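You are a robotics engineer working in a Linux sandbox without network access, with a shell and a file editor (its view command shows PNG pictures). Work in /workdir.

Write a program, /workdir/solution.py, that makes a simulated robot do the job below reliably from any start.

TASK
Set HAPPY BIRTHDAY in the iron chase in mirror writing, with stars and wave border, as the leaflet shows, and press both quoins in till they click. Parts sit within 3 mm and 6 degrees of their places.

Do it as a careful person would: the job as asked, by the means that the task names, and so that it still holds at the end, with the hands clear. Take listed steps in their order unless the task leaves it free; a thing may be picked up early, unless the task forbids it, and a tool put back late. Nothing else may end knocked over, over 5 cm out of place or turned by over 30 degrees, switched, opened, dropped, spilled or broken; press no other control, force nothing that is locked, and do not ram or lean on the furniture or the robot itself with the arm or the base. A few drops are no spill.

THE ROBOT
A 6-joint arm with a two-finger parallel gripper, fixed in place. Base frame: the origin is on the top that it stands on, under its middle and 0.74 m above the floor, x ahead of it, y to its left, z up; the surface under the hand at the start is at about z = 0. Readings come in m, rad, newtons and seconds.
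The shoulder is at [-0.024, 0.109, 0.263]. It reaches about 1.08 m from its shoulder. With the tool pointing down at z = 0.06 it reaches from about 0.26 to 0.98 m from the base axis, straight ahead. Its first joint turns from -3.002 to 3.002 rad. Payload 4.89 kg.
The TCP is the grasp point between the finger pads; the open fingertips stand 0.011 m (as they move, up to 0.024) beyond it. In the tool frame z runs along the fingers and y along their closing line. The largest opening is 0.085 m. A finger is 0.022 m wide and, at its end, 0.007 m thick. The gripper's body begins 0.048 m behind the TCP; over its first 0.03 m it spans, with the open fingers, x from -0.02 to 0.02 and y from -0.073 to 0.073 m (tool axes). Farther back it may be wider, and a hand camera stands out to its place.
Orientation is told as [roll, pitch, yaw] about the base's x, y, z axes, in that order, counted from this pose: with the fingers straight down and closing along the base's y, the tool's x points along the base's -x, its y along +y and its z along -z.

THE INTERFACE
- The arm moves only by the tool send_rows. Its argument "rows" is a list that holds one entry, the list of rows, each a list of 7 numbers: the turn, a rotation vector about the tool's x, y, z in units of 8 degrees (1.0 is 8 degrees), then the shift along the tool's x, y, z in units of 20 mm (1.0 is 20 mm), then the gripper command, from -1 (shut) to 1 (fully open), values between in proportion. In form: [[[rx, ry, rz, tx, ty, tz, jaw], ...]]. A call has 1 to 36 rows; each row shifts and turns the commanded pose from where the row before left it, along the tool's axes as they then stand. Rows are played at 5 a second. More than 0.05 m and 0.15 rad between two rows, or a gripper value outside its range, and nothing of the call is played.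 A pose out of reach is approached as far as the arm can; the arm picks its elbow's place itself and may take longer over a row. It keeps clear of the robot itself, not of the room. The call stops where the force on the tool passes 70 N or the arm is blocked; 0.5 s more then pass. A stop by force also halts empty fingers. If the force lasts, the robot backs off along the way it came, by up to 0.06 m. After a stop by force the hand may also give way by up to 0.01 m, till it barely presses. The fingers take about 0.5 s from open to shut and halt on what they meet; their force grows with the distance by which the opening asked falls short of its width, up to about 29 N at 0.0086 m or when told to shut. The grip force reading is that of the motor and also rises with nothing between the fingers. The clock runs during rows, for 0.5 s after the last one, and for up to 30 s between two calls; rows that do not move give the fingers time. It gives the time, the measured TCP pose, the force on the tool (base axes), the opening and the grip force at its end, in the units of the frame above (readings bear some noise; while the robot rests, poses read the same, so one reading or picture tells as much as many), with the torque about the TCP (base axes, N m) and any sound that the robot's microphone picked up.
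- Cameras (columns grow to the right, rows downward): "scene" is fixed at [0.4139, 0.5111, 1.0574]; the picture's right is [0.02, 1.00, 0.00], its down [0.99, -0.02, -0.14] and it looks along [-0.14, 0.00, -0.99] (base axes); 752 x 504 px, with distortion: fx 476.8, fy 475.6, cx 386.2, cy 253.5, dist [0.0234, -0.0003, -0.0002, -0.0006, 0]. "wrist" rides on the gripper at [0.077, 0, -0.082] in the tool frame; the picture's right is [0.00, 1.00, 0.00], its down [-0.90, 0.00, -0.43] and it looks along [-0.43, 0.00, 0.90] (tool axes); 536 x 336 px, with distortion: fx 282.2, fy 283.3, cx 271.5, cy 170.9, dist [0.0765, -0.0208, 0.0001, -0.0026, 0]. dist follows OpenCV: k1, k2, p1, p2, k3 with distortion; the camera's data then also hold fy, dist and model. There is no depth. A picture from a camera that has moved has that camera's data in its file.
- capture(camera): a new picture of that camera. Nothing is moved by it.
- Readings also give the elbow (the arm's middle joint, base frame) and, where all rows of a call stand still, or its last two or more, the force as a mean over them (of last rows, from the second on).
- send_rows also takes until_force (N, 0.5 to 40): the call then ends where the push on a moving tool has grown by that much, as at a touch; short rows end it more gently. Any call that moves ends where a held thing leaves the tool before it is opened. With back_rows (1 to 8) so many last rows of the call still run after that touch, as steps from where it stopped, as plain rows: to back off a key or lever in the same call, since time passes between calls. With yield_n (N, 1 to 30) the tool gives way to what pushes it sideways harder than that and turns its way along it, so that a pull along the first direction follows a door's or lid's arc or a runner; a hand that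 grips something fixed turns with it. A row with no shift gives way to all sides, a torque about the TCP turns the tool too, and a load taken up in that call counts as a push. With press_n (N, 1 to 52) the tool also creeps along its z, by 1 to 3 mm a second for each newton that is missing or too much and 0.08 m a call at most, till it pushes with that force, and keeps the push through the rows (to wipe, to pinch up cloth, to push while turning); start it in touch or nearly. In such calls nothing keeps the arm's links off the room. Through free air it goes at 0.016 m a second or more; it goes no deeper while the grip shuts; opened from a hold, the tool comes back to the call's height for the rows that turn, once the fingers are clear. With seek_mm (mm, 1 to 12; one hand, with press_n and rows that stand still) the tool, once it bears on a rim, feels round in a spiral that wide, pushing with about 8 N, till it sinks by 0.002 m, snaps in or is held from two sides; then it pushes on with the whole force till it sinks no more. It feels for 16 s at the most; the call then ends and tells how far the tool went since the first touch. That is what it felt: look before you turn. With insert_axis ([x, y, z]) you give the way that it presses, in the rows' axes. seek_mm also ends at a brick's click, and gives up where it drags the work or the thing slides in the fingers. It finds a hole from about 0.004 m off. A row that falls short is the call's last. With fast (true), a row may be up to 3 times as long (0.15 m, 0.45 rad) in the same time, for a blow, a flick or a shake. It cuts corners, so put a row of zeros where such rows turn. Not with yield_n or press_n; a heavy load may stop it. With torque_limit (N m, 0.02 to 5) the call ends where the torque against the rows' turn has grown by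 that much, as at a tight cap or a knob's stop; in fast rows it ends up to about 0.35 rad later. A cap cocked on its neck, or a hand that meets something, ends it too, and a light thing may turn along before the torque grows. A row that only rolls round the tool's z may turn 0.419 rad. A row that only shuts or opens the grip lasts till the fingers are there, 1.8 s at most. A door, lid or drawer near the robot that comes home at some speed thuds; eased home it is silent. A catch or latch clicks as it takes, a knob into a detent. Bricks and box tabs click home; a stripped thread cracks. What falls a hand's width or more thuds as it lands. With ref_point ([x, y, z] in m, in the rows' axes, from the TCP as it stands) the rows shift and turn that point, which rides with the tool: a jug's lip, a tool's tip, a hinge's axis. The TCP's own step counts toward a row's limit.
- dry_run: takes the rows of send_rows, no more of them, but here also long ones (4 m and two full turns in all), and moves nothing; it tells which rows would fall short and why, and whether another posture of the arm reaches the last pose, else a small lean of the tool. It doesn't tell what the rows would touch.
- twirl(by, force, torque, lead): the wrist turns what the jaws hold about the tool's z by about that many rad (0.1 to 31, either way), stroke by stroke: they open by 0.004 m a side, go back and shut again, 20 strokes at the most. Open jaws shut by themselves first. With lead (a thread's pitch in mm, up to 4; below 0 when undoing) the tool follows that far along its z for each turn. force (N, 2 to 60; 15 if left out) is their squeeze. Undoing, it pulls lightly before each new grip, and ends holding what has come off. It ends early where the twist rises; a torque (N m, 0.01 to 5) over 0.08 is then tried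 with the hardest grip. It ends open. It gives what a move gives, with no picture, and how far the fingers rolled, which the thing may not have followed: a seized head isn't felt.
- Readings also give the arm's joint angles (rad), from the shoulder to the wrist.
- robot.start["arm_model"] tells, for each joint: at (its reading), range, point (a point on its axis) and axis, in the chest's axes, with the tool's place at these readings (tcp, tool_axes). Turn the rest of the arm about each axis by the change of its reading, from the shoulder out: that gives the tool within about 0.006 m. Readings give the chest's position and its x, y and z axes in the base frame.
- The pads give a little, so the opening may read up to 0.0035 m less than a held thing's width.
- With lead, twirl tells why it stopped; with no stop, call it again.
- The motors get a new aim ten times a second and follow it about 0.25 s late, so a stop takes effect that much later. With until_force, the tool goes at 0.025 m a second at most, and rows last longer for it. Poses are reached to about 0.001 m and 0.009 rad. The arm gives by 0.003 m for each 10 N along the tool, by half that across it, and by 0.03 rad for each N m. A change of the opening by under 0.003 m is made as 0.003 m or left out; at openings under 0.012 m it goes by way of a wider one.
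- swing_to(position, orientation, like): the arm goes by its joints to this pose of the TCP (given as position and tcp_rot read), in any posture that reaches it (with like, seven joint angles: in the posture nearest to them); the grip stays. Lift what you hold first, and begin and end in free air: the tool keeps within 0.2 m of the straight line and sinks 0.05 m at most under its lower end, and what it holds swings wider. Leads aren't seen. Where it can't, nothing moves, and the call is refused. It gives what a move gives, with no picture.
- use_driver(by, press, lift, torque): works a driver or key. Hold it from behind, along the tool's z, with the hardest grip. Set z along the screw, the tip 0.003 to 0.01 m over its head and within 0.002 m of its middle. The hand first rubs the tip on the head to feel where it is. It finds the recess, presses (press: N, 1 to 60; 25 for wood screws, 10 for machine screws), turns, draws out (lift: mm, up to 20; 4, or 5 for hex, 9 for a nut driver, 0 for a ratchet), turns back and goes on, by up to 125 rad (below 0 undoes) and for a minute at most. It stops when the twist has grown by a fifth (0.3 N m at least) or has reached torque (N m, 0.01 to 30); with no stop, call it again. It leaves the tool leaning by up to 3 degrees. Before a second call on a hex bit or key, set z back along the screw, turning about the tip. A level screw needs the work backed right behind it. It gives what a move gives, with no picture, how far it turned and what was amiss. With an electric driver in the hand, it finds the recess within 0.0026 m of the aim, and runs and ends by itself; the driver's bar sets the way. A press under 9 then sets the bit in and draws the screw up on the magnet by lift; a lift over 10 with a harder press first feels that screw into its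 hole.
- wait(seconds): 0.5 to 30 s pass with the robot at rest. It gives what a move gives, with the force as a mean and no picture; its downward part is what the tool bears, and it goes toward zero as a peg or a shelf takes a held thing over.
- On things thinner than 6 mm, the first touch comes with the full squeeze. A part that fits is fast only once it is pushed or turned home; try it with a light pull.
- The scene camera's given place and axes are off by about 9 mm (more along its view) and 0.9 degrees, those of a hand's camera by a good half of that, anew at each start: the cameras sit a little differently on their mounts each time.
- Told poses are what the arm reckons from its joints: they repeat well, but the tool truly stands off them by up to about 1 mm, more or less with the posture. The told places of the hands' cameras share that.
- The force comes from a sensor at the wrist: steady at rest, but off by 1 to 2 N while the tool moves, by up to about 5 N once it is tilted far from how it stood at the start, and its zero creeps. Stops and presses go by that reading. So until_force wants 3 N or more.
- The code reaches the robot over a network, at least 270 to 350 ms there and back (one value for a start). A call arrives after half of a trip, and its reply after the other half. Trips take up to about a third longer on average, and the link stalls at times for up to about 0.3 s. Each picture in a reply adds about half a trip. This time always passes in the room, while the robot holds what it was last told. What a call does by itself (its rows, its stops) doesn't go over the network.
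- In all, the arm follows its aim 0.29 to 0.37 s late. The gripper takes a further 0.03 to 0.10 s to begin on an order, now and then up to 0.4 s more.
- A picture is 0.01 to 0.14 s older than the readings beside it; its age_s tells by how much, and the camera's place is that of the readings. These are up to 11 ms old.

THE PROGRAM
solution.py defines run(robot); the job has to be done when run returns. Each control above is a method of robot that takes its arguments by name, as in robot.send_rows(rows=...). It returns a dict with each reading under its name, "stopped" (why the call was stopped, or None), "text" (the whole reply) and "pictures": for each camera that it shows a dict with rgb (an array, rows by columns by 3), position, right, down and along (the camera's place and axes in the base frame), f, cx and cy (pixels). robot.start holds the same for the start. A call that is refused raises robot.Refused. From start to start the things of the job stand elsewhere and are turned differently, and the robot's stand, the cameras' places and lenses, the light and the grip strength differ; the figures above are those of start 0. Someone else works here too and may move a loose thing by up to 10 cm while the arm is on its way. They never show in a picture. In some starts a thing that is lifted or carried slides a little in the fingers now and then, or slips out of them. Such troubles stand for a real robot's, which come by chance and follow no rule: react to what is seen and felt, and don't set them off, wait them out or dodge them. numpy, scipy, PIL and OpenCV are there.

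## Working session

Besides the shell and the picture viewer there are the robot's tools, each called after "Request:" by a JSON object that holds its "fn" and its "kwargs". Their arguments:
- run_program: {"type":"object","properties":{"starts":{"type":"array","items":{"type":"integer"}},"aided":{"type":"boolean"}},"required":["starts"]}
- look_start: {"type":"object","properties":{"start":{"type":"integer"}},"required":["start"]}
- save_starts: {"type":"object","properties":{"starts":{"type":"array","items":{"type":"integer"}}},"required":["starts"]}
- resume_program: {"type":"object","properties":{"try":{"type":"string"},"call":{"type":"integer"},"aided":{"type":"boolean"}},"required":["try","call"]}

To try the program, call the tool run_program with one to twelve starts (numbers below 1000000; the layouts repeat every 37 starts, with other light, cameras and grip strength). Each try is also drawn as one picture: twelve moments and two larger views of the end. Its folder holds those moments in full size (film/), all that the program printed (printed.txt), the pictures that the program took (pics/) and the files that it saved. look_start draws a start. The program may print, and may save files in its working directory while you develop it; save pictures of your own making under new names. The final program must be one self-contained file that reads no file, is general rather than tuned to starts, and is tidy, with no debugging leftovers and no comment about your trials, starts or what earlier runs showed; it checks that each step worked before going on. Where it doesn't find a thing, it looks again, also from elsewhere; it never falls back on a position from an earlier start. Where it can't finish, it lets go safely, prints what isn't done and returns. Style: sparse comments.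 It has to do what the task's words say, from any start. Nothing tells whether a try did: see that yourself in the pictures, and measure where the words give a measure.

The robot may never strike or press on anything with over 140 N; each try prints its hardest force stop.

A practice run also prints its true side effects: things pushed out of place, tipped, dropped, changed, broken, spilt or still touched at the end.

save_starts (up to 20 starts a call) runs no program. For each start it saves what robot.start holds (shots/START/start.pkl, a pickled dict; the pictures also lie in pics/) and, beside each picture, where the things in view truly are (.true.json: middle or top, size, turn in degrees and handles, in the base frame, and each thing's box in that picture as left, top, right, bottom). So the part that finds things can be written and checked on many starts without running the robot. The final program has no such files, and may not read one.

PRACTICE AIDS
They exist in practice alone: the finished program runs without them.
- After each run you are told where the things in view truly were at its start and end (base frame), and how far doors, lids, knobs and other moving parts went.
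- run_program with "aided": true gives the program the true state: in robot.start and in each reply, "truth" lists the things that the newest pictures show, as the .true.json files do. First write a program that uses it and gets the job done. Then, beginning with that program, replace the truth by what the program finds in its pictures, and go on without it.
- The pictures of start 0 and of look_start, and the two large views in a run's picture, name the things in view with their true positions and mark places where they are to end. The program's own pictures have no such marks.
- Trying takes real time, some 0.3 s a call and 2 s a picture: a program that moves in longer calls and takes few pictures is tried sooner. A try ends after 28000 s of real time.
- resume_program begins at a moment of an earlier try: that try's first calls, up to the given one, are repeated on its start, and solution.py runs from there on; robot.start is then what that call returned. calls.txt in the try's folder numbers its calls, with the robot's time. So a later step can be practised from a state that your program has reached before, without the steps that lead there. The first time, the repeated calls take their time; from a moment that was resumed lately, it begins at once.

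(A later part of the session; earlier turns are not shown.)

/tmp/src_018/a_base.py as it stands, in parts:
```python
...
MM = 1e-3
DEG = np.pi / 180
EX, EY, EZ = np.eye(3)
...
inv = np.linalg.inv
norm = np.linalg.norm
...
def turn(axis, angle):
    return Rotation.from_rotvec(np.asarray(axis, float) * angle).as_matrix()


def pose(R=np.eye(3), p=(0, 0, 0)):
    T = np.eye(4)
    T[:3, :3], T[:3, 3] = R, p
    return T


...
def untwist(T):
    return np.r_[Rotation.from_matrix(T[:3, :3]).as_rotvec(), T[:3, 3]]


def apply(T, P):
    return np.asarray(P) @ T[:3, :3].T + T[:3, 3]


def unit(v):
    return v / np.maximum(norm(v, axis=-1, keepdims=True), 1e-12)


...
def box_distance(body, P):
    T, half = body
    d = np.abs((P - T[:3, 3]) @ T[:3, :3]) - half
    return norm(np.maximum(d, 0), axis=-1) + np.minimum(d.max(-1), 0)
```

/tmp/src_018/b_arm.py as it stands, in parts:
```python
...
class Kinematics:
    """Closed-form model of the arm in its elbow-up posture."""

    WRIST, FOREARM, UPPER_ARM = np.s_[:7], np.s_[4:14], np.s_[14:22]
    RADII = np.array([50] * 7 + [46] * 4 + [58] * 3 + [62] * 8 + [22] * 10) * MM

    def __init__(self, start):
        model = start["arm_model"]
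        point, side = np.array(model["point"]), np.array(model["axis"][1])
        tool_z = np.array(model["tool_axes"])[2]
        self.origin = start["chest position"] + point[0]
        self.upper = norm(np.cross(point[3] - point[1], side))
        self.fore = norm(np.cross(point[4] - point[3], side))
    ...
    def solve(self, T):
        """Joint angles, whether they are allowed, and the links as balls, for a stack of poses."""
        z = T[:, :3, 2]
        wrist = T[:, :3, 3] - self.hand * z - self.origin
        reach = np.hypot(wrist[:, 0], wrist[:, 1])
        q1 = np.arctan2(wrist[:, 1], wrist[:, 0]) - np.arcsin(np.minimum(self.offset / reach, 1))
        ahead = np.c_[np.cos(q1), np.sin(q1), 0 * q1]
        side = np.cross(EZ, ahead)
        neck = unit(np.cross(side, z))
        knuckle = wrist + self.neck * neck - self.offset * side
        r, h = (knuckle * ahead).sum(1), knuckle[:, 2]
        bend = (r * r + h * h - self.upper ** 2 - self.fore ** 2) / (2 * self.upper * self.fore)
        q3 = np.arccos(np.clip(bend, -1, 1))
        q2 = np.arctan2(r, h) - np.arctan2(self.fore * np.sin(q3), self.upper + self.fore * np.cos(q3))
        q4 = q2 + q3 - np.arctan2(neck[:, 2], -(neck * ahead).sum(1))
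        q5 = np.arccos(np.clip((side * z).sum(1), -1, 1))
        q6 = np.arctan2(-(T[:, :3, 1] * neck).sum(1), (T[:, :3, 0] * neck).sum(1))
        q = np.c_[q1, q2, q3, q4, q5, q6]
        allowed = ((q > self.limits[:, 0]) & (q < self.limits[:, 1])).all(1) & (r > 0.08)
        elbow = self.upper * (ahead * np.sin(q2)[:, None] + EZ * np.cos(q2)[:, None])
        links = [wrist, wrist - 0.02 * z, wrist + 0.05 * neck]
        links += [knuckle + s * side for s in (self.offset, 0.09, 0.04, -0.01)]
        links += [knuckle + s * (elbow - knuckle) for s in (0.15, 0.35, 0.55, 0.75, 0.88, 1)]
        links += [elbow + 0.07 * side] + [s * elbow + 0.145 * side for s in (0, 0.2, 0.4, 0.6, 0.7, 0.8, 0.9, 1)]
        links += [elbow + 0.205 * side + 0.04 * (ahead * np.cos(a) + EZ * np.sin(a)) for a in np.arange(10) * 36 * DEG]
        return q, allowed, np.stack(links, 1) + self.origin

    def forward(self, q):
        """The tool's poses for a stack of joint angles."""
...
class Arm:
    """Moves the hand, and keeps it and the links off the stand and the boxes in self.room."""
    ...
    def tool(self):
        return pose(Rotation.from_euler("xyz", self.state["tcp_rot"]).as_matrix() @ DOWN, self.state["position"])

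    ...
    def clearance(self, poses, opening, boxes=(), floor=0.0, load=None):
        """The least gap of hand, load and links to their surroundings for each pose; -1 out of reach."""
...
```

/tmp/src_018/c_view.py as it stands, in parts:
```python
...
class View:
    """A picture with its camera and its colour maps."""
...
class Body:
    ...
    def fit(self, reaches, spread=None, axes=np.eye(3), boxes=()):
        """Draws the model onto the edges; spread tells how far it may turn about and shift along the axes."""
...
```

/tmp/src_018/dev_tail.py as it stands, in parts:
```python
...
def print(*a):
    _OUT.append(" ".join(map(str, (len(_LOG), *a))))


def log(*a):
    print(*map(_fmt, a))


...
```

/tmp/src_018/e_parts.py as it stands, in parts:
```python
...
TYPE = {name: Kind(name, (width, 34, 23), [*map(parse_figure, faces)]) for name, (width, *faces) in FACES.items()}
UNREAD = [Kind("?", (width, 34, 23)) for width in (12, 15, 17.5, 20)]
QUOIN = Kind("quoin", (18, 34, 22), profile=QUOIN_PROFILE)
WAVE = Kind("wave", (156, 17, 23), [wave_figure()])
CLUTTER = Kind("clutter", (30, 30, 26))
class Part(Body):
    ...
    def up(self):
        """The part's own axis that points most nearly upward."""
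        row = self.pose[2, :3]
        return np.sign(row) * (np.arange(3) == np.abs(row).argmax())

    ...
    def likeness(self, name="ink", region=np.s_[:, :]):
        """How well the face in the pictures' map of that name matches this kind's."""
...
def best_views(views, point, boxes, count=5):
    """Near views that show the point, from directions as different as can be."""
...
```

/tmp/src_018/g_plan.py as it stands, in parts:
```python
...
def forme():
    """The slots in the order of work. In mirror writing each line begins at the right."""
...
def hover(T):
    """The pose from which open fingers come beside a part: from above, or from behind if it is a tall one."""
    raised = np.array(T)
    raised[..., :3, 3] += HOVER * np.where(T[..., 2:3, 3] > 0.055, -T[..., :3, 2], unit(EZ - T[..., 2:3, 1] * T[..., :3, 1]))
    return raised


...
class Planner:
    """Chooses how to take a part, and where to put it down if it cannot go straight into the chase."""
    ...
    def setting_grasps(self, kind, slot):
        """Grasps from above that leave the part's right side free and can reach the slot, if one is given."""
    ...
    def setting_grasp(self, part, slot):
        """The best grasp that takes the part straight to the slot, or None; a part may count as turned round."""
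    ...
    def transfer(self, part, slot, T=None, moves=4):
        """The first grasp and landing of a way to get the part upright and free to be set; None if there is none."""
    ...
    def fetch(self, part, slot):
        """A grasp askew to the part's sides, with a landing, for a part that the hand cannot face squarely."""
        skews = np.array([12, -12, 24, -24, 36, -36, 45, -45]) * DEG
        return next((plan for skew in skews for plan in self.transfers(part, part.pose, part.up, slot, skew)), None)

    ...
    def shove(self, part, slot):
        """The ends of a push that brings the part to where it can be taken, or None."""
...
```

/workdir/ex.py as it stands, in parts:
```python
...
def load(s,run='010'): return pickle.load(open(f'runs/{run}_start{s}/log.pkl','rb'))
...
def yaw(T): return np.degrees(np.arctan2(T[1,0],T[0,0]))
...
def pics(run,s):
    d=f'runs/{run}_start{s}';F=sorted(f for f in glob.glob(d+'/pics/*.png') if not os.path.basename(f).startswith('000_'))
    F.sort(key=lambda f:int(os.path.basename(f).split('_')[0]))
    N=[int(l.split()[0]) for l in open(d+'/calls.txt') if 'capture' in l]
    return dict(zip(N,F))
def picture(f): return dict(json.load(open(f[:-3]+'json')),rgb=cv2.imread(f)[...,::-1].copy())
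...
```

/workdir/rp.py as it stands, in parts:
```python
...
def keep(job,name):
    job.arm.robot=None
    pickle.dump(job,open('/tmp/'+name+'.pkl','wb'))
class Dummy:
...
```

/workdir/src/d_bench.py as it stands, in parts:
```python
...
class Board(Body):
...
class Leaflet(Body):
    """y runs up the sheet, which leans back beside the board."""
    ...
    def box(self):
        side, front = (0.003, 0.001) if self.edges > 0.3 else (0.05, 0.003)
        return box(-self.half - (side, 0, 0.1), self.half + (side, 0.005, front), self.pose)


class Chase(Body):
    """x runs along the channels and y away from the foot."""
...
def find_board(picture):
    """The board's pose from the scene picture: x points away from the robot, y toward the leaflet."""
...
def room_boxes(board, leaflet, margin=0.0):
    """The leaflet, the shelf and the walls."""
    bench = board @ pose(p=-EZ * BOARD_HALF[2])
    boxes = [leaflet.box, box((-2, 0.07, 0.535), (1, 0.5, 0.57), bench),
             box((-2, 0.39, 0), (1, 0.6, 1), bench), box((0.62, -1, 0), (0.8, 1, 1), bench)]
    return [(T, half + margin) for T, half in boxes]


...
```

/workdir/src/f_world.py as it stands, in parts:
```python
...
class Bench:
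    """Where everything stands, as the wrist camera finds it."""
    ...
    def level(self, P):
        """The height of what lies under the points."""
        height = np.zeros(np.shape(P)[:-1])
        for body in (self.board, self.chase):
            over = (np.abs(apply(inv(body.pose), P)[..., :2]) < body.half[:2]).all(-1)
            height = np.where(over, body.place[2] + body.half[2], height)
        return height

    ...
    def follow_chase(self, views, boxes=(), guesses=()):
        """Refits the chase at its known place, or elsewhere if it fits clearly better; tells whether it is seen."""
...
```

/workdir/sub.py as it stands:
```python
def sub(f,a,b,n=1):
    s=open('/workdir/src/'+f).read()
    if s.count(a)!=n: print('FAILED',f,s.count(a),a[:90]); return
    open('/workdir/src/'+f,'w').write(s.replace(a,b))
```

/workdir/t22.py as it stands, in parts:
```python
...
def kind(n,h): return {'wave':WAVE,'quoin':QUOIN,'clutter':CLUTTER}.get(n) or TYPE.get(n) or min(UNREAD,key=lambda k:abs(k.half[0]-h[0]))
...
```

View /workdir/v/m.png

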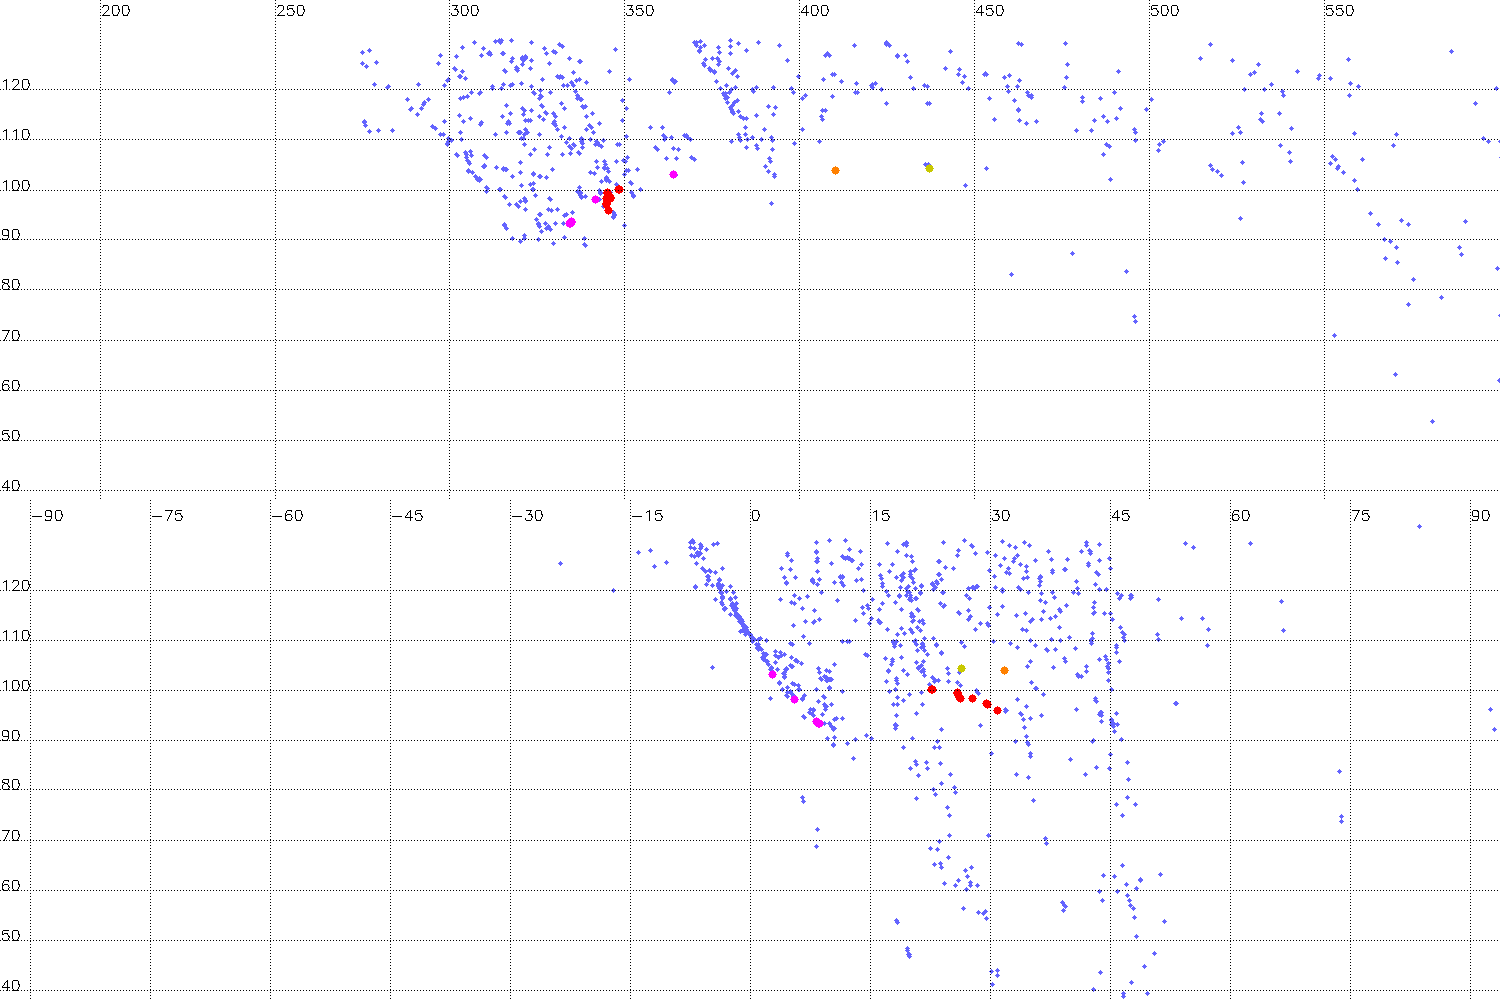

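```bash
cd /workdir; export OMP_NUM_THREADS=1; cat > t36.py <<'E'
exec(open('/workdir/rp.py').read())
from scipy.optimize import minimize
rows=pickle.load(open('/tmp/shelf2.pkl','rb'))
xs=np.arange(-0.1,0.5,0.004)
E=[];b=[];keep=[]
for r in rows:
    F=r[3];Fi=inv(F)
    P=np.array([[F[0,3]+x,0.08,z] for x in xs for z in (0.539,0.55,0.56)]+[[F[0,3]+x,y,0.56] for x in xs[::2] for y in (0.1,0.12)])
    Q=apply(Fi,P)
    if norm(Q-(0,0.17,0.38),axis=1).min()<0.13: E.append(Q);b.append(r[2]);keep.append(r)
E=np.array(E,np.float32);b=np.array(b);print(E.shape,b.sum())
def capsule(p,Q):
    w,a,s1,r=p;s=np.clip(Q[...,1],0.05,s1);return np.sqrt((Q[...,0]-w)**2+(Q[...,2]-a)**2+(Q[...,1]-s)**2)-r
def cyl(p,Q):
    w,a,s1,r=p;d1=np.hypot(Q[...,0]-w,Q[...,2]-a)-r;d2=Q[...,1]-s1;return np.hypot(np.maximum(d1,0),np.maximum(d2,0))+np.minimum(np.maximum(d1,d2),0)
def rcyl(p,Q):
    return cyl(p[:4],Q)-p[4]
def longcap(p,Q):
    a0,a1,s,r=p;a=np.clip(Q[...,2],a0,a1);return np.sqrt(Q[...,0]**2+(Q[...,2]-a)**2+(Q[...,1]-s)**2)-r
def rbox(p,Q):
    w,a0,a1,s1,r=p;d=np.stack([np.abs(Q[...,0])-w,Q[...,1]-s1,np.maximum(a0-Q[...,2],Q[...,2]-a1)],-1);return norm(np.maximum(d,0),axis=-1)+np.minimum(d.max(-1),0)-r
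for f,p0 in ((capsule,(0,.4,.16,.08)),(cyl,(0,.42,.23,.07)),(rcyl,(0,.41,.21,.06,.02)),(longcap,(.37,.43,.15,.09)),(rbox,(.04,.37,.46,.21,.02))):
    def cost(p):
        d=f(p,E).min(1)*1e3;return (d[b]**2).sum()+np.minimum(np.minimum(d[~b],0)**2,9).sum()
    r=minimize(cost,p0,method='Nelder-Mead',options=dict(maxfev=300,initial_simplex=np.vstack([p0,np.array(p0)+0.01*np.eye(len(p0))])))
    d=f(r.x,E).min(1)*1e3
    print(f.__name__,(r.x*1e3).round(),round(r.fun,1),d[b].round(1),[(keep[i][0],keep[i][1],round(float(keep[i][4]),2),round(float(keep[i][5]),2),round(float(d[i]),1)) for i in np.flatnonzero(~b&(d<-1.5))][:12],(~b&(d<-1.5)).sum(),flush=True)
E
python3 t36.py
```

```text
(1569, 600, 3) 18
capsule [  4. 387. 149.  94.] 174.2 [-0.5  0.9  2.4  2.2  1.1  0.6  0.8  1.6  1.4  1.5 -0.5  0.4  0.4  0.6  0.6  1.1  0.2  5.7] [('018', 2, -1.11, 0.44, -5.5), ('018', 15, -0.62, 0.45, -5.2), ('018', 15, -0.62, 0.46, -5.5), ('018', 15, -0.63, 0.46, -4.1), ('018', 15, -0.63, 0.46, -4.1), ('018', 15, -0.71, 0.55, -2.2), ('018', 15, -0.72, 0.55, -1.9), ('018', 15, -0.68, 0.51, -4.2), ('018', 15, -0.68, 0.51, -4.1), ('018', 27, -0.72, 0.54, -6.5), ('018', 27, -0.72, 0.54, -6.5), ('017', 6, -0.94, 0.56, -2.3)] 14
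cyl [ -7. 385. 235.  56.] 194.6 [ 3.2  1.   2.2  2.   1.1  3.3  3.4 -0.3 -0.9  2.7  4.2 -2.1 -1.8 -2.1 -1.5 -1.9 -1.1  3.2] [('018', 2, -1.23, 0.47, -2.5), ('018', 2, -1.11, 0.44, -2.3), ('018', 15, -0.67, 0.45, -2.7), ('018', 15, -0.62, 0.45, -4.3), ('018', 15, -0.62, 0.46, -4.7), ('018', 15, -0.63, 0.46, -4.7), ('018', 15, -0.63, 0.46, -4.7), ('018', 15, -0.71, 0.55, -1.5), ('018', 15, -0.68, 0.51, -6.0), ('018', 15, -0.68, 0.51, -5.8), ('017', 6, -0.94, 0.56, -1.7), ('007', 5, -0.34, 0.78, -6.8)] 12
rcyl [ -5. 388. 187.  30.  50.] 176.2 [ 0.9  1.3  2.8  2.6  1.5  1.8  1.8  1.3  1.2  2.2  2.2 -1.2 -1.2 -1.  -1.  -0.1 -0.3  5. ] [('018', 2, -1.11, 0.44, -4.6), ('018', 15, -0.62, 0.45, -6.6), ('018', 15, -0.62, 0.46, -6.8), ('018', 15, -0.63, 0.46, -5.5), ('018', 15, -0.63, 0.46, -5.5), ('018', 15, -0.62, 0.42, -2.4), ('018', 15, -0.62, 0.42, -2.4), ('018', 15, -0.71, 0.55, -2.0), ('018', 15, -0.72, 0.55, -1.6), ('018', 15, -0.68, 0.51, -5.1), ('018', 15, -0.68, 0.51, -4.9), ('018', 27, -0.72, 0.54, -2.4)] 14
longcap [379. 412. 149.  93.] 160.5 [ 0.   1.4  2.8  2.6  1.6  1.1  1.2  2.1  2.   2.  -0.  -0.7 -0.7 -0.4 -0.5  0.5  1.6  2.7] [('018', 2, -1.11, 0.44, -4.8), ('018', 15, -0.62, 0.45, -6.1), ('018', 15, -0.62, 0.46, -6.3), ('018', 15, -0.63, 0.46, -5.0), ('018', 15, -0.63, 0.46, -5.0), ('018', 15, -0.62, 0.42, -2.3), ('018', 15, -0.62, 0.42, -2.3), ('018', 15, -0.71, 0.55, -2.3), ('018', 15, -0.72, 0.55, -1.9), ('018', 15, -0.68, 0.51, -4.6), ('018', 15, -0.68, 0.51, -4.4), ('018', 27, -0.72, 0.54, -2.1)] 15
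rbox [ 22. 372. 425. 184.  53.] 113.2 [-0.4  0.4  1.8  1.6  0.5  0.6  0.7  0.6  0.4  1.2  2.9 -0.4 -0.4 -0.1 -0.2  0.6  0.1  0.9] [('018', 2, -1.23, 0.47, -1.6), ('018', 2, -1.11, 0.44, -5.8), ('018', 15, -0.62, 0.45, -6.1), ('018', 15, -0.62, 0.46, -6.4), ('018', 15, -0.63, 0.46, -5.0), ('018', 15, -0.63, 0.46, -5.0), ('018', 15, -0.62, 0.42, -1.6), ('018', 15, -0.62, 0.42, -1.6), ('018', 15, -0.71, 0.55, -1.6), ('018', 15, -0.68, 0.51, -4.8), ('018', 15, -0.68, 0.51, -4.6), ('007', 5, -0.4, 0.81, -5.9)] 13
```

```bash
cd /workdir; export OMP_NUM_THREADS=1; cat > t37.py <<'E'
import pickle,glob,re
for f in sorted(glob.glob('runs/01[4-8]_*/log.pkl')):
    st,L=pickle.load(open(f,'rb'))
    for i,(n,k,r) in enumerate(L):
        m=re.findall(r'[^\n]*leant[^\n]*',r.get('text',''))
        if m: print(f[5:-8],i+1,[round(x,3) for x in r['joint angles'][:2]],m[-1][:90],'|',str(r['stopped'])[:50])
E
python3 t37.py; cat t_plan2.py
```

```text
018_start15 174 [-0.744, 0.604] the upper arm leant on something, up to 69 N | None
018_start15 175 [-0.744, 0.604] the upper arm leant on something, up to 79 N | None
018_start15 176 [-0.744, 0.604] the upper arm leant on something, up to 81 N | None
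018_start15 177 [-0.744, 0.604] the upper arm leant on something, up to 82 N | None
018_start15 178 [-0.745, 0.602] the upper arm leant on something, up to 84 N | stopped in row 1: the arm was blocked (upper arm o
018_start15 179 [-0.744, 0.506] the upper arm leant on something, up to 44 N | None
018_start15 466 [-0.714, 0.546] the upper arm leant on something, up to 29 N | None
018_start15 467 [-0.716, 0.546] the upper arm leant on something, up to 30 N | None
018_start15 468 [-0.73, 0.546] the upper arm leant on something, up to 11 N | None
018_start15 539 [-0.651, 0.44] the upper arm leant on something, up to 78 N | stopped in row 10: the arm was blocked (upper arm 
018_start15 560 [-0.649, 0.438] the upper arm leant on something, up to 74 N | stopped in row 11: the arm was blocked (upper arm 
018_start15 581 [-0.653, 0.44] the upper arm leant on something, up to 75 N | stopped in row 10: the arm was blocked (upper arm 
018_start15 602 [-0.648, 0.436] the upper arm leant on something, up to 72 N | stopped in row 11: the arm was blocked (upper arm 
018_start15 689 [-0.681, 0.511] the upper arm leant on something, up to 61 N | None
018_start15 690 [-0.682, 0.511] the upper arm leant on something, up to 62 N | None
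018_start15 691 [-0.7, 0.49] the upper arm leant on something, up to 79 N | stopped in row 1: the arm was blocked (upper arm o
018_start2 53 [-1.068, 0.41] the upper arm leant on something, up to 34 N | stopped in row 9: the arm was blocked (upper arm o
018_start2 54 [-1.11, 0.443] the upper arm leant on something, up to 21 N | None
018_start2 453 [-1.148, 0.426] the upper arm leant on something, up to 73 N | stopped in row 13: the arm was blocked (upper arm 
018_start2 473 [-1.154, 0.421] the upper arm leant on something, up to 77 N | stopped in row 13: the arm was blocked (upper arm 
018_start2 493 [-1.154, 0.422] the upper arm leant on something, up to 98 N | stopped in row 13: the arm was blocked (upper arm 
018_start2 513 [-1.15, 0.426] the upper arm leant on something, up to 77 N | stopped in row 13: the arm was blocked (upper arm 
018_start2 533 [-1.089, 0.41] the upper arm leant on something, up to 75 N | stopped in row 13: the arm was blocked (upper arm 
018_start2 584 [-1.091, 0.41] the upper arm leant on something, up to 76 N | stopped in row 13: the arm was blocked (upper arm 
018_start2 633 [-1.208, 0.447] the upper arm leant on something, up to 75 N | stopped in row 12: the arm was blocked (upper arm 
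018_start2 684 [-1.211, 0.449] the upper arm leant on something, up to 70 N | stopped in row 13: the arm was blocked (upper arm 
018_start2 734 [-1.122, 0.415] the upper arm leant on something, up to 73 N | stopped in row 13: the arm was blocked (upper arm 
exec(open('/workdir/ex.py').read())
class R:pass
def world(s):
    st=pickle.load(open(f'shots/{s}/start.pkl','rb'));r=R();r.start=st;arm=Arm(r);b=Bench(arm);T={}
    for c in('scene','wrist'):
        for t in json.load(open(f'shots/{s}/pics/000_{c}.true.json'))['things']:T[(t['name'],tuple(t['centre']))]=t
    C=pickle.load(open('cal_b.pkl','rb'))
    b.board=Board(C[s][0]);L=Leaflet(b.board.pose);L.pose=pickle.load(open('cal_l.pkl','rb'))[s];L.edges=1;arm.room=room_boxes(b.board.pose,L)
    b.chase=Chase(C[s][1],[])
    for n,x,y in(('S',-.165,-.085),('N',.165,-.02),('E',.222,-.02)):b.loose.append(Part(TYPE[n],b.board.pose@pose(p=(x,y,.016))))
    return arm,b,Planner(b)
def sample(b,rng):
    while 1:
        kind=[TYPE['I'],TYPE['D'],TYPE['*'],QUOIN,QUOIN,WAVE][rng.integers(6)]
        R=[np.eye(3),np.eye(3),turn(EY,np.pi/2),turn(EY,-np.pi/2),turn(EY,np.pi),turn(EX,np.pi/2)][rng.integers(6)] if kind is not WAVE else turn(EX,np.pi/2*rng.choice([0,0,1,3,2]))
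        gap=rng.random()<.25
        p=apply(b.board.pose,(rng.uniform(-.4,.4),rng.uniform(.15,.17) if gap else rng.uniform(-.27,.18),0))
        a=heading_of(b.board.pose)+(rng.integers(4)*np.pi/2 if gap else rng.uniform(0,7))
        T=resting(kind,turn(EZ,a)@R,p,float(b.level(p)));P=apply(T,lattice(*[np.linspace(-h,h,int(h/.004)+2) for h in kind.half]))
        if b.level(p)>.02 or min(box_distance(x,P).min() for x in[b.board.box,b.chase.box,*b.boxes(),*b.arm.room,*b.arm.STAND])<-.0005:continue
        return Part(kind,T)
if __name__=='__main__':
  n=f=0;tt=[]
  for s in map(int,sys.argv[2:]):
    arm,b,pl=world(s);rng=np.random.default_rng(s)
    for i in range(int(sys.argv[1])):
        part=sample(b,rng);b.loose.append(part);t0=time.time()
        sl=[x for x in forme() if x.kind is part.kind][0];ok=(part.up[2]>0 and pl.setting_grasp(part,sl)) or pl.transfer(part,sl);how=''
        if not ok and hasattr(pl,'shove'):how='shove' if pl.shove(part,sl) else 'STUCK'
        tt.append(time.time()-t0);n+=1
        if not ok:
            f+=1;q=inv(b.board.pose)@part.pose
            print(s,part.kind.name,'up',part.up.astype(int),'at',(q[:3,3]*1e3).round(),'long',round(np.degrees(np.arctan2(*q[1::-1,int(part.kind is not WAVE)])))%180,'reach',round(norm(part.place[:2]-arm.model.origin[:2]),2),'chase',round(box_distance(b.chase.box,part.place)*1e3),round(tt[-1],1),how)
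        b.loose.remove(part)
  print(f,'of',n,np.percentile(tt,[50,90,100]))
```

```bash
cd /workdir; export OMP_NUM_THREADS=1; python3 - <<'E'
from sub import sub
sub('b_arm.py','''[62] * 8 + [22] * 10) * MM''','''[62] * 8 + [22] * 10 + [93] * 2 + [53] * 2) * MM''')
sub('b_arm.py','''        return q, allowed, np.stack(links, 1) + self.origin''','''        links += [s * elbow + 0.149 * side for s in (0.89, 0.97)]
        links += [s * elbow + 0.184 * side + 0.022 * unit(np.cross(side, elbow)) for s in (0.875, 1)]
        return q, allowed, np.stack(links, 1) + self.origin''')
sub('d_bench.py','''box((-2, 0.07, 0.535), (1, 0.5, 0.57), bench)''','''box((-2, 0.077, 0.536), (1, 0.5, 0.563), bench)''')
E
cat > t38.py <<'E'
exec(open('/workdir/rp.py').read())
rows=pickle.load(open('/tmp/shelf2.pkl','rb'))
m=Kinematics(pickle.load(open('shots/2/start.pkl','rb')))
out=[]
for run,s,b,F,q1,q2 in rows:
    ahead=np.array([np.cos(q1),np.sin(q1),0]);side=np.cross(EZ,ahead);u=ahead*np.sin(q2)+EZ*np.cos(q2)
    bench=pose(np.c_[np.cross(side,u),side,u],(0.06,0,0.263))@inv(F);shelf=box((-2, 0.077, 0.536), (1, 0.5, 0.563), bench)
    q=np.array([[q1,q2,1.2,1.6,1.57,0]]);d=(box_distance(shelf,m.solve(m.forward(q))[2][:,14:])-m.RADII[14:]).min()
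    out.append(d)
    if b: print(run,s,round(q1,3),round(q2,3),round(d*1e3,1))
out=np.array(out);print((out<0).sum(),(out<0.008).sum(),len(out))
E
python3 t38.py; python3 - <<'E'
import pickle
B=pickle.load(open('/workdir/boards.pkl','rb'));print(type(B),len(B),B[0] if 0 in B else None)
E
```

```text
018 2 -1.068 0.41 -4.8
018 2 -1.148 0.426 -4.0
018 2 -1.154 0.421 -2.5
018 2 -1.154 0.422 -2.7
018 2 -1.15 0.426 -3.9
018 2 -1.089 0.41 -3.8
018 2 -1.091 0.41 -3.7
018 2 -1.208 0.447 -3.6
018 2 -1.211 0.449 -3.8
018 2 -1.122 0.415 -3.2
018 15 -0.745 0.602 -3.6
018 15 -0.651 0.44 -5.3
018 15 -0.649 0.438 -5.3
018 15 -0.653 0.44 -5.0
018 15 -0.648 0.436 -5.2
018 15 -0.7 0.49 -3.8
014 6 -1.108 0.637 -2.1
015 8 -1.215 0.723 -2.3
121 257 5714
<class 'dict'> 37 [[ 0.7193398  -0.69465837  0.          0.178     ]
 [ 0.69465837  0.7193398   0.          0.612     ]
 [ 0.          0.          1.          0.009     ]
 [ 0.          0.          0.          1.        ]]
```

```bash
cd /workdir; export OMP_NUM_THREADS=1; cat > t39.py <<'E'
exec(open('/workdir/rp.py').read())
def world(s):
    st=pickle.load(open(f'shots/{s}/start.pkl','rb'));arm=Arm(Dummy(st));b=Bench(arm);T={}
    for c in('scene','wrist'):
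        for t in json.load(open(f'shots/{s}/pics/000_{c}.true.json'))['things']:T[(t['name'],tuple(t['centre']))]=t
    B=find_board(st['pictures']['scene']);o=apply(inv(B),[0,0,0]);R=turn(EZ,round(yaw(B)/45)*45*DEG)
    o=np.array([np.clip(round((o[0]+.011)/.05),-11,-9)*.05-.011,np.clip(round((o[1]+.011)/.05),-6,-4)*.05-.011,-.0045])
    if s==9:o[0]=-.511
    b.board=Board(pose(R,-R@o));L=Leaflet(b.board.pose);L.edges=1;arm.room=room_boxes(b.board.pose,L)
    c=[t for t in T.values() if 'chase' in t['name']][0]
    b.chase=Chase(pose(turn(EZ,c['turn']*DEG if 'turn' in c else c['yaw']*DEG),c['centre']),[])
    for t in T.values():
        n=t['name']
        if 'block' in n:
            k=TYPE['*' if 'star' in n else n.split()[1].upper()];z=t['centre'][2];lv=float(b.level(np.array(t['centre'])))
            a=(t['turn'] if 'turn' in t else t['yaw'])*DEG
            R=turn(EZ,a)@(np.eye(3) if z-lv>0.0112 or z>0.014 and lv==0 or abs(z-0.017)<.002 else turn(EY,np.pi/2))
            b.loose.append(Part(k,pose(R,t['centre'])))
    return arm,b,Planner(b),o
if __name__=='__main__':
  for s in map(int,sys.argv[1:]) if sys.argv[1:] else range(37):
    arm,b,pl,o=world(s);msg=[]
    for sl in forme():
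        G=pl.setting_grasps(sl.kind,sl)
        if not G: msg.append('NO '+sl.kind.name+str(sl.channel));continue
        pitch=round(np.degrees(np.arccos(-G[0].tool[2,2])))
        gap=max(arm.clearance([b.chase.pose@sl.seat@g.tool,hover(b.chase.pose@sl.seat@g.tool)],0.034).min() for g in G)
        if pitch or gap<0.006: msg.append(f'{sl.kind.name}{sl.channel}:p{pitch}g{gap*1e3:.0f}')
    for part in b.loose:
        sl=[x for x in forme() if x.kind is part.kind]
        if not sl: continue
        sl=sl[0]
        if not (part.up[2]>0 and pl.setting_grasp(part,sl)):
            how='T' if pl.transfer(part,sl) else 'shove' if pl.shove(part,sl) else 'fetch' if pl.fetch(part,sl) else 'STUCK'
            if how!='T': msg.append(f'{part.kind.name}@{(apply(inv(b.board.pose),part.place)*1e3).round()}{how}')
    print(s,(o*1e3).round()[:2],round(yaw(b.board.pose)),'start gap',round(arm.clearance([arm.tool],0.085)[0]*1e3),msg,flush=True)
E
python3 -c "
import json;print(json.load(open('/workdir/shots/0/pics/000_scene.true.json'))['things'][0])"; time python3 t39.py
```

```text
{'name': 'iron chase', 'centre': [0.201, 0.59, 0.019], 'size': [0.201, 0.168, 0.019], 'yaw': 45.0, 'tilt': 0, 'foot_top_z': [0.009, 0.028], 'box': [361, 166, 478, 281]}
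0 [-561. -311.] 45 start gap 105 []
1 [-561. -261.] 45 start gap -5 []
2 [-511. -261.] -90 start gap 106 []
3 [-561. -311.] -90 start gap 94 []
4 [-561. -311.] 45 start gap 22 []
5 [-561. -261.] -45 start gap 76 []
6 [-511. -311.] -90 start gap -10 []
7 [-561. -311.] -45 start gap 79 []
8 [-561. -311.] -90 start gap -31 []
9 [-511. -311.] 45 start gap 107 []
10 [-561. -311.] 45 start gap -22 []
11 [-561. -311.] -45 start gap 82 []
12 [-561. -261.] 0 start gap 78 []
13 [-461. -311.] -45 start gap 43 ['T@[-281. -256.    8.]fetch']
14 [-561. -311.] 45 start gap 88 []
15 [-561. -211.] -45 start gap -7 ['P0:p0g4', 'Y0:p10g14', '*0:p10g6', 'A1:p10g18', 'Y1:p10g11', 'quoin0:p20g15', 'quoin1:p10g3']
16 [-561. -311.] 45 start gap 109 []
17 [-561. -311.] 45 start gap 112 []
18 [-561. -261.] -90 start gap -15 ['H@[-71. 186.  16.]fetch']
19 [-561. -311.] 0 start gap 77 []
20 [-561. -311.] 0 start gap 94 []
Still running in the background as job /tmp/bash_jobs.1000/694d40029273 (pid 21490).
```

```bash
cd /workdir; cat t21.py t22.py; ls -la /tmp/D_* /tmp/b_0*; cat /tmp/bash_jobs.1000/694d40029273/stdout | tail -17; grep -n -E "seated|closely|sink|seek" runs/018_start27/out.txt | head -20 | cut -c1-170
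```

```text
# replay run with unchanged code, dump states at each follow_chase / take_stock for offline tests
exec(open('/workdir/rp.py').read())
run,s=sys.argv[1],int(sys.argv[2])
D=[];orig=Bench.follow_chase;ts=Bench.take_stock
def vinfo(v): return v.idx,v.free.copy()
osnap=Bench.snap
def snap(self,hidden=()):
    v=osnap(self,hidden);v.idx=self.arm.robot.i;return v
Bench.snap=snap
def state(b): return dict(chase=b.chase.pose,board=b.board.pose,room=list(b.arm.room),optics=dict(b.optics.__dict__),loose=[(p.kind.name,p.half,p.pose,p.sure,p.flat) for p in b.loose],placed=[(p.kind.name,p.half,p.pose) for p in b.placed.values()])
def fc(self,views,boxes=(),guesses=()):
    D.append(('chase',state(self),[(v.idx,np.packbits(v.free)) for v in views],list(boxes)));return orig(self,views,boxes,guesses)
def st(self,views):
    D.append(('stock',state(self),[(v.idx,np.packbits(v.free)) for v in views],()));return ts(self,views)
Bench.follow_chase=fc;Bench.take_stock=st
job,r=replay(run,s,10**6 if len(sys.argv)<4 else int(sys.argv[3])) if False else (None,None)
r=Replay(run,s,10**6);r.n=len(r.L) if len(sys.argv)<4 else int(sys.argv[3]);job=Compositor(r)
try: job.work()
except Stop: pass
print(s,r.i,len(r.L),len(D));pickle.dump(D,open(f'/tmp/D_{run}_{s}.pkl','wb'))
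exec(open('/workdir/rp.py').read())
run,s=sys.argv[1],int(sys.argv[2]);D=pickle.load(open(f'/tmp/D_{run}_{s}.pkl','rb'));PIC=pics(run,s)
st=pickle.load(open(f'shots/{s%37}/start.pkl','rb'))
def kind(n,h): return {'wave':WAVE,'quoin':QUOIN,'clutter':CLUTTER}.get(n) or TYPE.get(n) or min(UNREAD,key=lambda k:abs(k.half[0]-h[0]))
def mk(S,V):
    b=Bench(Arm(Dummy(st)));b.optics.__dict__.update(S['optics']);b.board=Board(S['board']);b.chase=Chase(S['chase'],[]);b.arm.room=S['room']
    b.loose=[Part(kind(n,h),T) for n,h,T,*_ in S['loose']];b.placed={i:Part(kind(n,h),T) for i,(n,h,T) in enumerate(S['placed'])}
    for i,f in V:
        v=View(picture(PIC[i]),b.optics);v.free=np.unpackbits(f)[:v.free.size].reshape(v.free.shape);b.views.append(v)
    return b
if sys.argv[3]=='chase':
  for k,S,V,boxes in D:
    if k!='chase':continue
    b=mk(S,V);t=time.time();ok=b.follow_chase(b.views,boxes);e=b.last_chase*10
    sw=abs(e[2]-(e[0]+e[1]/2+.22))>1e-6
    print([i for i,_ in V][:2],ok,e.round(2),'SWITCH'*int(sw),(untwist(inv(S['chase'])@b.chase.pose)*1e3).round(1),round(time.time()-t,1))
else:
  b0=bench_from(run,s,sorted(PIC)[20]);ig=np.nanmedian(mosaic(b0.views,"green",apply(b0.chase.pose,grid((-0.09, 0.09), (-0.06, 0.07), 0.005))));ims=[]
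  for k,S,V,boxes in D:
    if k!='stock':continue
    b=mk(S,V);b.optics.iron_green=ig;b.follow_chase(b.views);P,tr=b.traces(b.views,[])
    print([i for i,_ in V][:2],[((apply(inv(b.chase.pose),p)[:2]*1e3).round().tolist(),l) for p,h,l in b.spots(b.views,[])])
    ims.append(np.uint8(tr.T[::-1]*255))
  while len(ims)%2:ims.append(ims[0]*0)
  save('m',np.vstack([np.hstack(ims[i:i+2]) for i in range(0,min(len(ims),6),2)]))
-rw-r--r-- 1 agent agent 1168709 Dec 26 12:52 /tmp/D_017_31.pkl
-rw-r--r-- 1 agent agent 3578030 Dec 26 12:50 /tmp/D_017_36.pkl
-rw-r--r-- 1 agent agent 1352556 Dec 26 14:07 /tmp/D_018_13.pkl
-rw-r--r-- 1 agent agent  889854 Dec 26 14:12 /tmp/D_018_2.pkl
-rw-r--r-- 1 agent agent 1237516 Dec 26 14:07 /tmp/D_018_27.pkl
-rw-r--r-- 1 agent agent 1351514 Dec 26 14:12 /tmp/D_018_6.pkl
-rw-r--r-- 1 agent agent    1629 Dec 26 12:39 /tmp/b_013_0.pkl
-rw-r--r-- 1 agent agent    1629 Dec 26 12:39 /tmp/b_013_2.pkl
-rw-r--r-- 1 agent agent    1629 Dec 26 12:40 /tmp/b_013_25.pkl
-rw-r--r-- 1 agent agent    1629 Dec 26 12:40 /tmp/b_013_27.pkl
-rw-r--r-- 1 agent agent    1629 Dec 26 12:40 /tmp/b_013_31.pkl
-rw-r--r-- 1 agent agent    1629 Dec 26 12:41 /tmp/b_013_34.pkl
-rw-r--r-- 1 agent agent    1629 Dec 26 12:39 /tmp/b_013_4.pkl
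-rw-r--r-- 1 agent agent    1629 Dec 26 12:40 /tmp/b_013_5.pkl
-rw-r--r-- 1 agent agent    1629 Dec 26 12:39 /tmp/b_017_13.pkl
-rw-r--r-- 1 agent agent    1629 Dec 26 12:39 /tmp/b_017_25.pkl
-rw-r--r-- 1 agent agent    1629 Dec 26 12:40 /tmp/b_017_28.pkl
-rw-r--r-- 1 agent agent    1629 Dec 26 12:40 /tmp/b_017_31.pkl
-rw-r--r-- 1 agent agent    1629 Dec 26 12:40 /tmp/b_017_36.pkl
-rw-r--r-- 1 agent agent    1629 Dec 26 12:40 /tmp/b_017_45.pkl
-rw-r--r-- 1 agent agent    1629 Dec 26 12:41 /tmp/b_017_59.pkl
-rw-r--r-- 1 agent agent    1629 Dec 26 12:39 /tmp/b_017_6.pkl
6 [-511. -311.] -90 start gap -10 []
7 [-561. -311.] -45 start gap 79 []
8 [-561. -311.] -90 start gap -31 []
9 [-511. -311.] 45 start gap 107 []
10 [-561. -311.] 45 start gap -22 []
11 [-561. -311.] -45 start gap 82 []
12 [-561. -261.] 0 start gap 78 []
13 [-461. -311.] -45 start gap 43 ['T@[-281. -256.    8.]fetch']
14 [-561. -311.] 45 start gap 88 []
15 [-561. -211.] -45 start gap -7 ['P0:p0g4', 'Y0:p10g14', '*0:p10g6', 'A1:p10g18', 'Y1:p10g11', 'quoin0:p20g15', 'quoin1:p10g3']
16 [-561. -311.] 45 start gap 109 []
17 [-561. -311.] 45 start gap 112 []
18 [-561. -261.] -90 start gap -15 ['H@[-71. 186.  16.]fetch']
19 [-561. -311.] 0 start gap 77 []
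20 [-561. -311.] 0 start gap 94 []
21 [-561. -261.] -90 start gap -30 []
22 [-561. -311.] -90 start gap -16 []
27:76 sink 4 True [-5.  -0.2  7.2] [-1.0, -0.1, 0.6]
28:77 sink 8 True [-4.6 -0.7  6.7] [-0.6, -0.1, 1.0]
30:82 seated * False <* e0.07 L0.47 v1 > [ 15.1 -20.6 -39.3   1.3  -2.3   0.5] [ 59.   84.2 123.1]
31:84 closely * [False] <* e0.07 L0.49 v1 > [ 3.6 -0.2 -6.2  0.8 -2.1  0.2]
32:86 closely * [False, True] <* e0.58 L0.98 v1 > [18.3  1.3  6.1 -0.2 -2.5 -1.1]
38:96 sink 4 True [-5.1 -0.8  8.9] [-0.1, 0.2, -0.5]
39:97 sink 8 False [-4.5 -0.7 -0.4] [0.2, 0.6, 2.0]
41:102 seated H True <H e0.85 L0.98 v1 > [  1.5 -30.4  -0.    0.3  -0.9  -1.2] [ 50.2  66.9 105.6]
46:118 closely * [True] <* e0.60 L0.94 v1 > [35.   2.8  2.   1.1 -4.8 -1. ]
71:127 sink 4 True [-4.9 -1.   7.4] [-0.8, 0.2, -0.1]
72:128 sink 8 False [-4.6 -1.1 -0.8] [0.2, -0.1, -0.3]
74:133 seated A True <A e0.76 L0.98 v1 > [ -4.2 -16.1  11.2   0.8  -1.1  -1. ] [ 48.   61.6 100.8]
80:142 sink 4 True [-4.7 -0.8  7. ] [-0.2, 0.2, -0.2]
81:143 sink 8 False [-4.8 -1.  -1.2] [0.2, 0.2, -0.2]
83:148 seated P True <P e0.89 L0.99 v1 > [ 4.4 -2.1 -0.5 -0.5 -1.4 -1.5] [ 48.9  69.9 105.9]
94:173 sink 4 False [-5.  -1.  -1.6] [-0.9, 0.1, -0.1]
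96:178 seated P True <P e0.93 L0.99 v1 > [-4.2 -0.5  3.9 -2.2 -0.7 -1.2] [46.5 62.5 99.8]
107:200 sink 4 True [-4.5 -0.3  1.9] [0.2, -0.2, 0.9]
110:206 seated Y True <Y e0.90 L0.99 v1 > [ 11.7 -16.9 -20.1  -1.2  -0.3   0.4] [ 55.6  77.5 116.4]
116:216 sink 4 True [-4.6 -0.1  3.7] [-0.3, -0.3, 0.6]
```

```bash
cd /workdir; export OMP_NUM_THREADS=1; cat > t40.py <<'E'
exec(open('/workdir/rp.py').read())
st=None
def kind(n,h): return {'wave':WAVE,'quoin':QUOIN,'clutter':CLUTTER}.get(n) or TYPE.get(n) or min(UNREAD,key=lambda k:abs(k.half[0]-h[0]))
def mk(S,V,PIC,s):
    st=pickle.load(open(f'shots/{s%37}/start.pkl','rb'))
    b=Bench(Arm(Dummy(st)));b.optics.__dict__.update(S['optics']);b.board=Board(S['board']);b.chase=Chase(S['chase'],[]);b.arm.room=S['room']
    b.loose=[Part(kind(n,h),T) for n,h,T,*_ in S['loose']];F=forme()
    for n,h,T in S['placed']:
        sl=min([x for x in F if x.kind.name==n],key=lambda x:norm((b.chase.pose@x.seat-T)[:3,3]));b.placed[sl]=Part(kind(n,h),T)
    for i,f in V:
        v=View(picture(PIC[i]),b.optics);v.free=np.unpackbits(f)[:v.free.size].reshape(v.free.shape);b.views.append(v)
    return b
def loose(b,slot,views,spread=(0.2,0.2,0.1,0.005,0.005,0.005)):
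    part,target=b.placed[slot],b.chase.pose@slot.seat
    views=best_views(views,target[:3,3]+EZ*0.008,())
    if not views: return None
    fits=[Part(part.kind,target@pose(turn(EX,a),(0,0,abs(a)*0.014)),views).fit((6,4,3,2,2),spread,target[:3,:3],b.boxes(part)+b.chase.bars) for a in (0,0.3,-0.3)]
    f=max(fits,key=lambda f:f.edges+0.05*(f is fits[0]))
    return f"{part.kind.name} v{len(views)} e{np.round([x.edges for x in fits],2)} L{f.likeness() if f.kind.glyph else 0:.2f} {(untwist(inv(target)@f.pose)*1e3).round(1)}"
if __name__=='__main__':
  for a in sys.argv[1:]:
    run,s=a.split('/');s=int(s);D=pickle.load(open(f'/tmp/D_{run}_{s}.pkl','rb'));PIC=pics(run,s);C0=D[0][1]['chase'];n=0
    for k,S,V,boxes in D:
        if k!='chase':continue
        new=len(S['placed'])>n;n=len(S['placed'])
        if not new and len(V)<2: continue
        b=mk(S,V,PIC,s);b.follow_chase(b.views,boxes)
        print(a,[i for i,_ in V][:2],'drift',(untwist(inv(C0)@b.chase.pose)*1e3).round(1),end=' ')
        if new: print(loose(b,list(b.placed)[-1],b.views))
        else:
            print()
            for sl in b.placed: print('     ',loose(b,sl,b.views))
E
python3 t40.py 018/27 2>&1 | cut -c1-180 | head -90
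```

```text
018/27 [82] drift [ 8.9 -2.1  4.2 -3.6  1.8  3.5] * v1 e[0.09 0.73 0.07] L0.95 [290.7  -1.4  -5.    1.6  -3.4   1.7]
018/27 [102] drift [ 0.3  8.  -1.8 -2.5  1.8  3. ] H v1 e[0.89 0.87 0.87] L0.98 [  1.6 -97.8   1.4   1.8  -1.   -2.5]
018/27 [110, 112] drift [ 2.5 -4.4 -0.6 -0.9 -0.3 -0.6] 
      * v4 e[0.57 0.57 0.09] L0.95 [304.7  23.3   0.8  -0.2  -0.7   4.3]
      H v3 e[0.67 0.68 0.67] L0.91 [ 10.4 -77.4   6.4   0.5   1.1   0.3]
018/27 [133] drift [ 4.7  2.4  1.2 -3.5  2.   3.3] A v1 e[0.76 0.72 0.57] L0.98 [  6.1 -63.3  15.7   2.   -1.1  -2.3]
018/27 [148] drift [-2.5  8.9 -0.1 -2.1  1.8  2.8] P v1 e[0.92 0.88 0.92] L0.99 [ -2.2 -13.5  -2.3   0.4  -1.5  -2.9]
018/27 [178] drift [ -4.8  14.3 -11.7  -0.7   1.2   1.8] P v1 e[0.94 0.27 0.74] L0.99 [-13.2   2.2   0.7  -1.8  -0.8  -2. ]
018/27 [206] drift [-24.1 -14.2  -1.9   0.    0.   -1. ] Y v1 e[0.89 0.85 0.88] L0.99 [ 47.  -34.4  -5.8  -1.5   0.1   1.4]
018/27 [222] drift [-31.7  -5.3  -3.8   0.1  -0.3  -1.8] * v1 e[0.73 0.76 0.37] L0.99 [ 56.3 -27.3   6.9  -0.8   0.    0.4]
018/27 [249] drift [-1.4 -2.4  0.6 -0.5 -0.3 -0.4] B v1 e[0.82 0.81 0.81] L0.91 [ -7.6 -81.7   2.    1.    0.6  -0. ]
018/27 [279] drift [-4.1 -1.   1.  -0.6 -0.3 -0.4] I v1 e[0.97 0.98 0.96] L0.99 [17.4 13.8  8.4  0.2  0.4 -1.1]
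018/27 [296] drift [-5.5 -1.5  0.4 -0.3 -0.3 -0.2] R v1 e[0.74 0.71 0.73] L0.98 [ 20.3 -60.4  10.   -0.3   0.4   1. ]
018/27 [310] drift [-7.2 -2.9  0.8 -0.7 -0.  -0.2] T v1 e[0.86 0.8  0.85] L0.98 [ 13.7 -35.1  -0.   -0.6   0.2   1.2]
018/27 [341] drift [-9.2 -3.   1.4 -0.5 -0.3 -0.1] H v1 e[0.87 0.86 0.86] L0.97 [  9.1 -54.7  -3.4   0.4   0.2  -0. ]
018/27 [355] drift [-5.5 -3.5 -0.7 -0.3 -0.6 -0.3] D v1 e[0.96 0.95 0.95] L0.98 [ 12.3 -75.1  16.8   0.2   0.4  -0.1]
018/27 [373] drift [-0.9 -2.1 -3.   0.1 -0.6 -0.3] A v1 e[0.73 0.68 0.69] L0.98 [-12.5 -66.2  -1.2  -0.8   0.5   1. ]
018/27 [401] drift [ -0.4 -15.5  -0.7  -0.1  -0.4   0.4] Y v1 e[0.9  0.83 0.86] L0.99 [  0.2 -10.7  -6.9  -0.2   0.5  -0.3]
018/27 [431] drift [ 4.5 -5.3  0.9 -0.2 -0.6 -0.4] wave v1 e[0.68 0.68 0.68] L0.95 [-38.    4.   -0.6   0.   -0.    0.6]
018/27 [465] drift [ 6.1 -7.1 -1.2  1.6  1.1  2.7] quoin v1 e[0.94 0.33 0.67] L0.00 [-115.2    1.6   61.4   -1.6   -1.4    0. ]
018/27 [494] drift [ 2.3 -6.4  1.   5.8 -0.5  0. ] quoin v1 e[0.27 0.4  0.48] L0.00 [-188.9 -149.5   25.2   -1.7   -0.4    4.7]
018/27 [496, 498] drift [ 3.4 -4.   0.8  2.6 -0.3 -0.2] 
      * v2 e[0.6  0.59 0.12] L0.95 [297.4 -50.9  -8.3  -1.3  -0.1   0.2]
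      H v2 e[0.68 0.66 0.7 ] L0.92 [-144.1 -133.   -20.6   -2.8   -1.7    5.9]
      A v2 e[0.6  0.55 0.5 ] L0.94 [-69.7   6.5  -1.8  -3.5  -0.2   3. ]
      P v2 e[0.69 0.68 0.72] L0.95 [-19.5  89.5   3.7  -3.8   1.2  -2. ]
      P v2 e[0.67 0.65 0.67] L0.95 [-39.1  19.9   7.9  -3.3   0.8  -0.4]
      Y v2 e[0.64 0.62 0.67] L0.96 [-51.2 -13.1   6.5  -3.1   0.2  -0.4]
      * v2 e[0.6  0.56 0.6 ] L0.96 [ 62.2 -59.1 -13.4  -2.1   0.8   2.7]
      B v2 e[0.55 0.21 0.55] L0.88 [  6.2 -65.5  -6.4  -1.7   1.1  -1.2]
      I v2 e[0.72 0.74 0.73] L0.95 [  26.8 -143.9    6.1   -0.4    1.2   -2.2]
      R v2 e[0.66 0.67 0.64] L0.94 [  38.  -147.8    5.7   -1.     1.3    0.4]
      T v2 e[0.7  0.7  0.71] L0.96 [  26.1 -161.8    3.8   -0.6    1.1   -0.5]
      H v2 e[0.7  0.73 0.73] L0.91 [ 70.4 -79.    0.7  -1.7   1.7   1.3]
      D v2 e[0.6  0.59 0.59] L0.88 [101.2  -9.2  -1.1  -2.6   1.6  -0.6]
      A v2 e[0.52 0.53 0.55] L0.92 [69.7 -6.9 -5.  -2.4  1.6 -1.1]
      Y v2 e[0.62 0.63 0.63] L0.94 [132.2  40.2 -26.9  -3.3   2.1  -1.3]
      wave v2 e[0.72 0.68 0.7 ] L0.89 [114.5   5.5  -2.   -2.2   1.9   0.5]
      quoin v2 e[0.65 0.54 0.59] L0.00 [  42.3 -110.2  -14.9   -2.4    1.1    1.8]
      quoin v2 e[0.55 0.71 0.63] L0.00 [  87.2 -118.5  -36.2   -1.1    1.4    4.4]
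```

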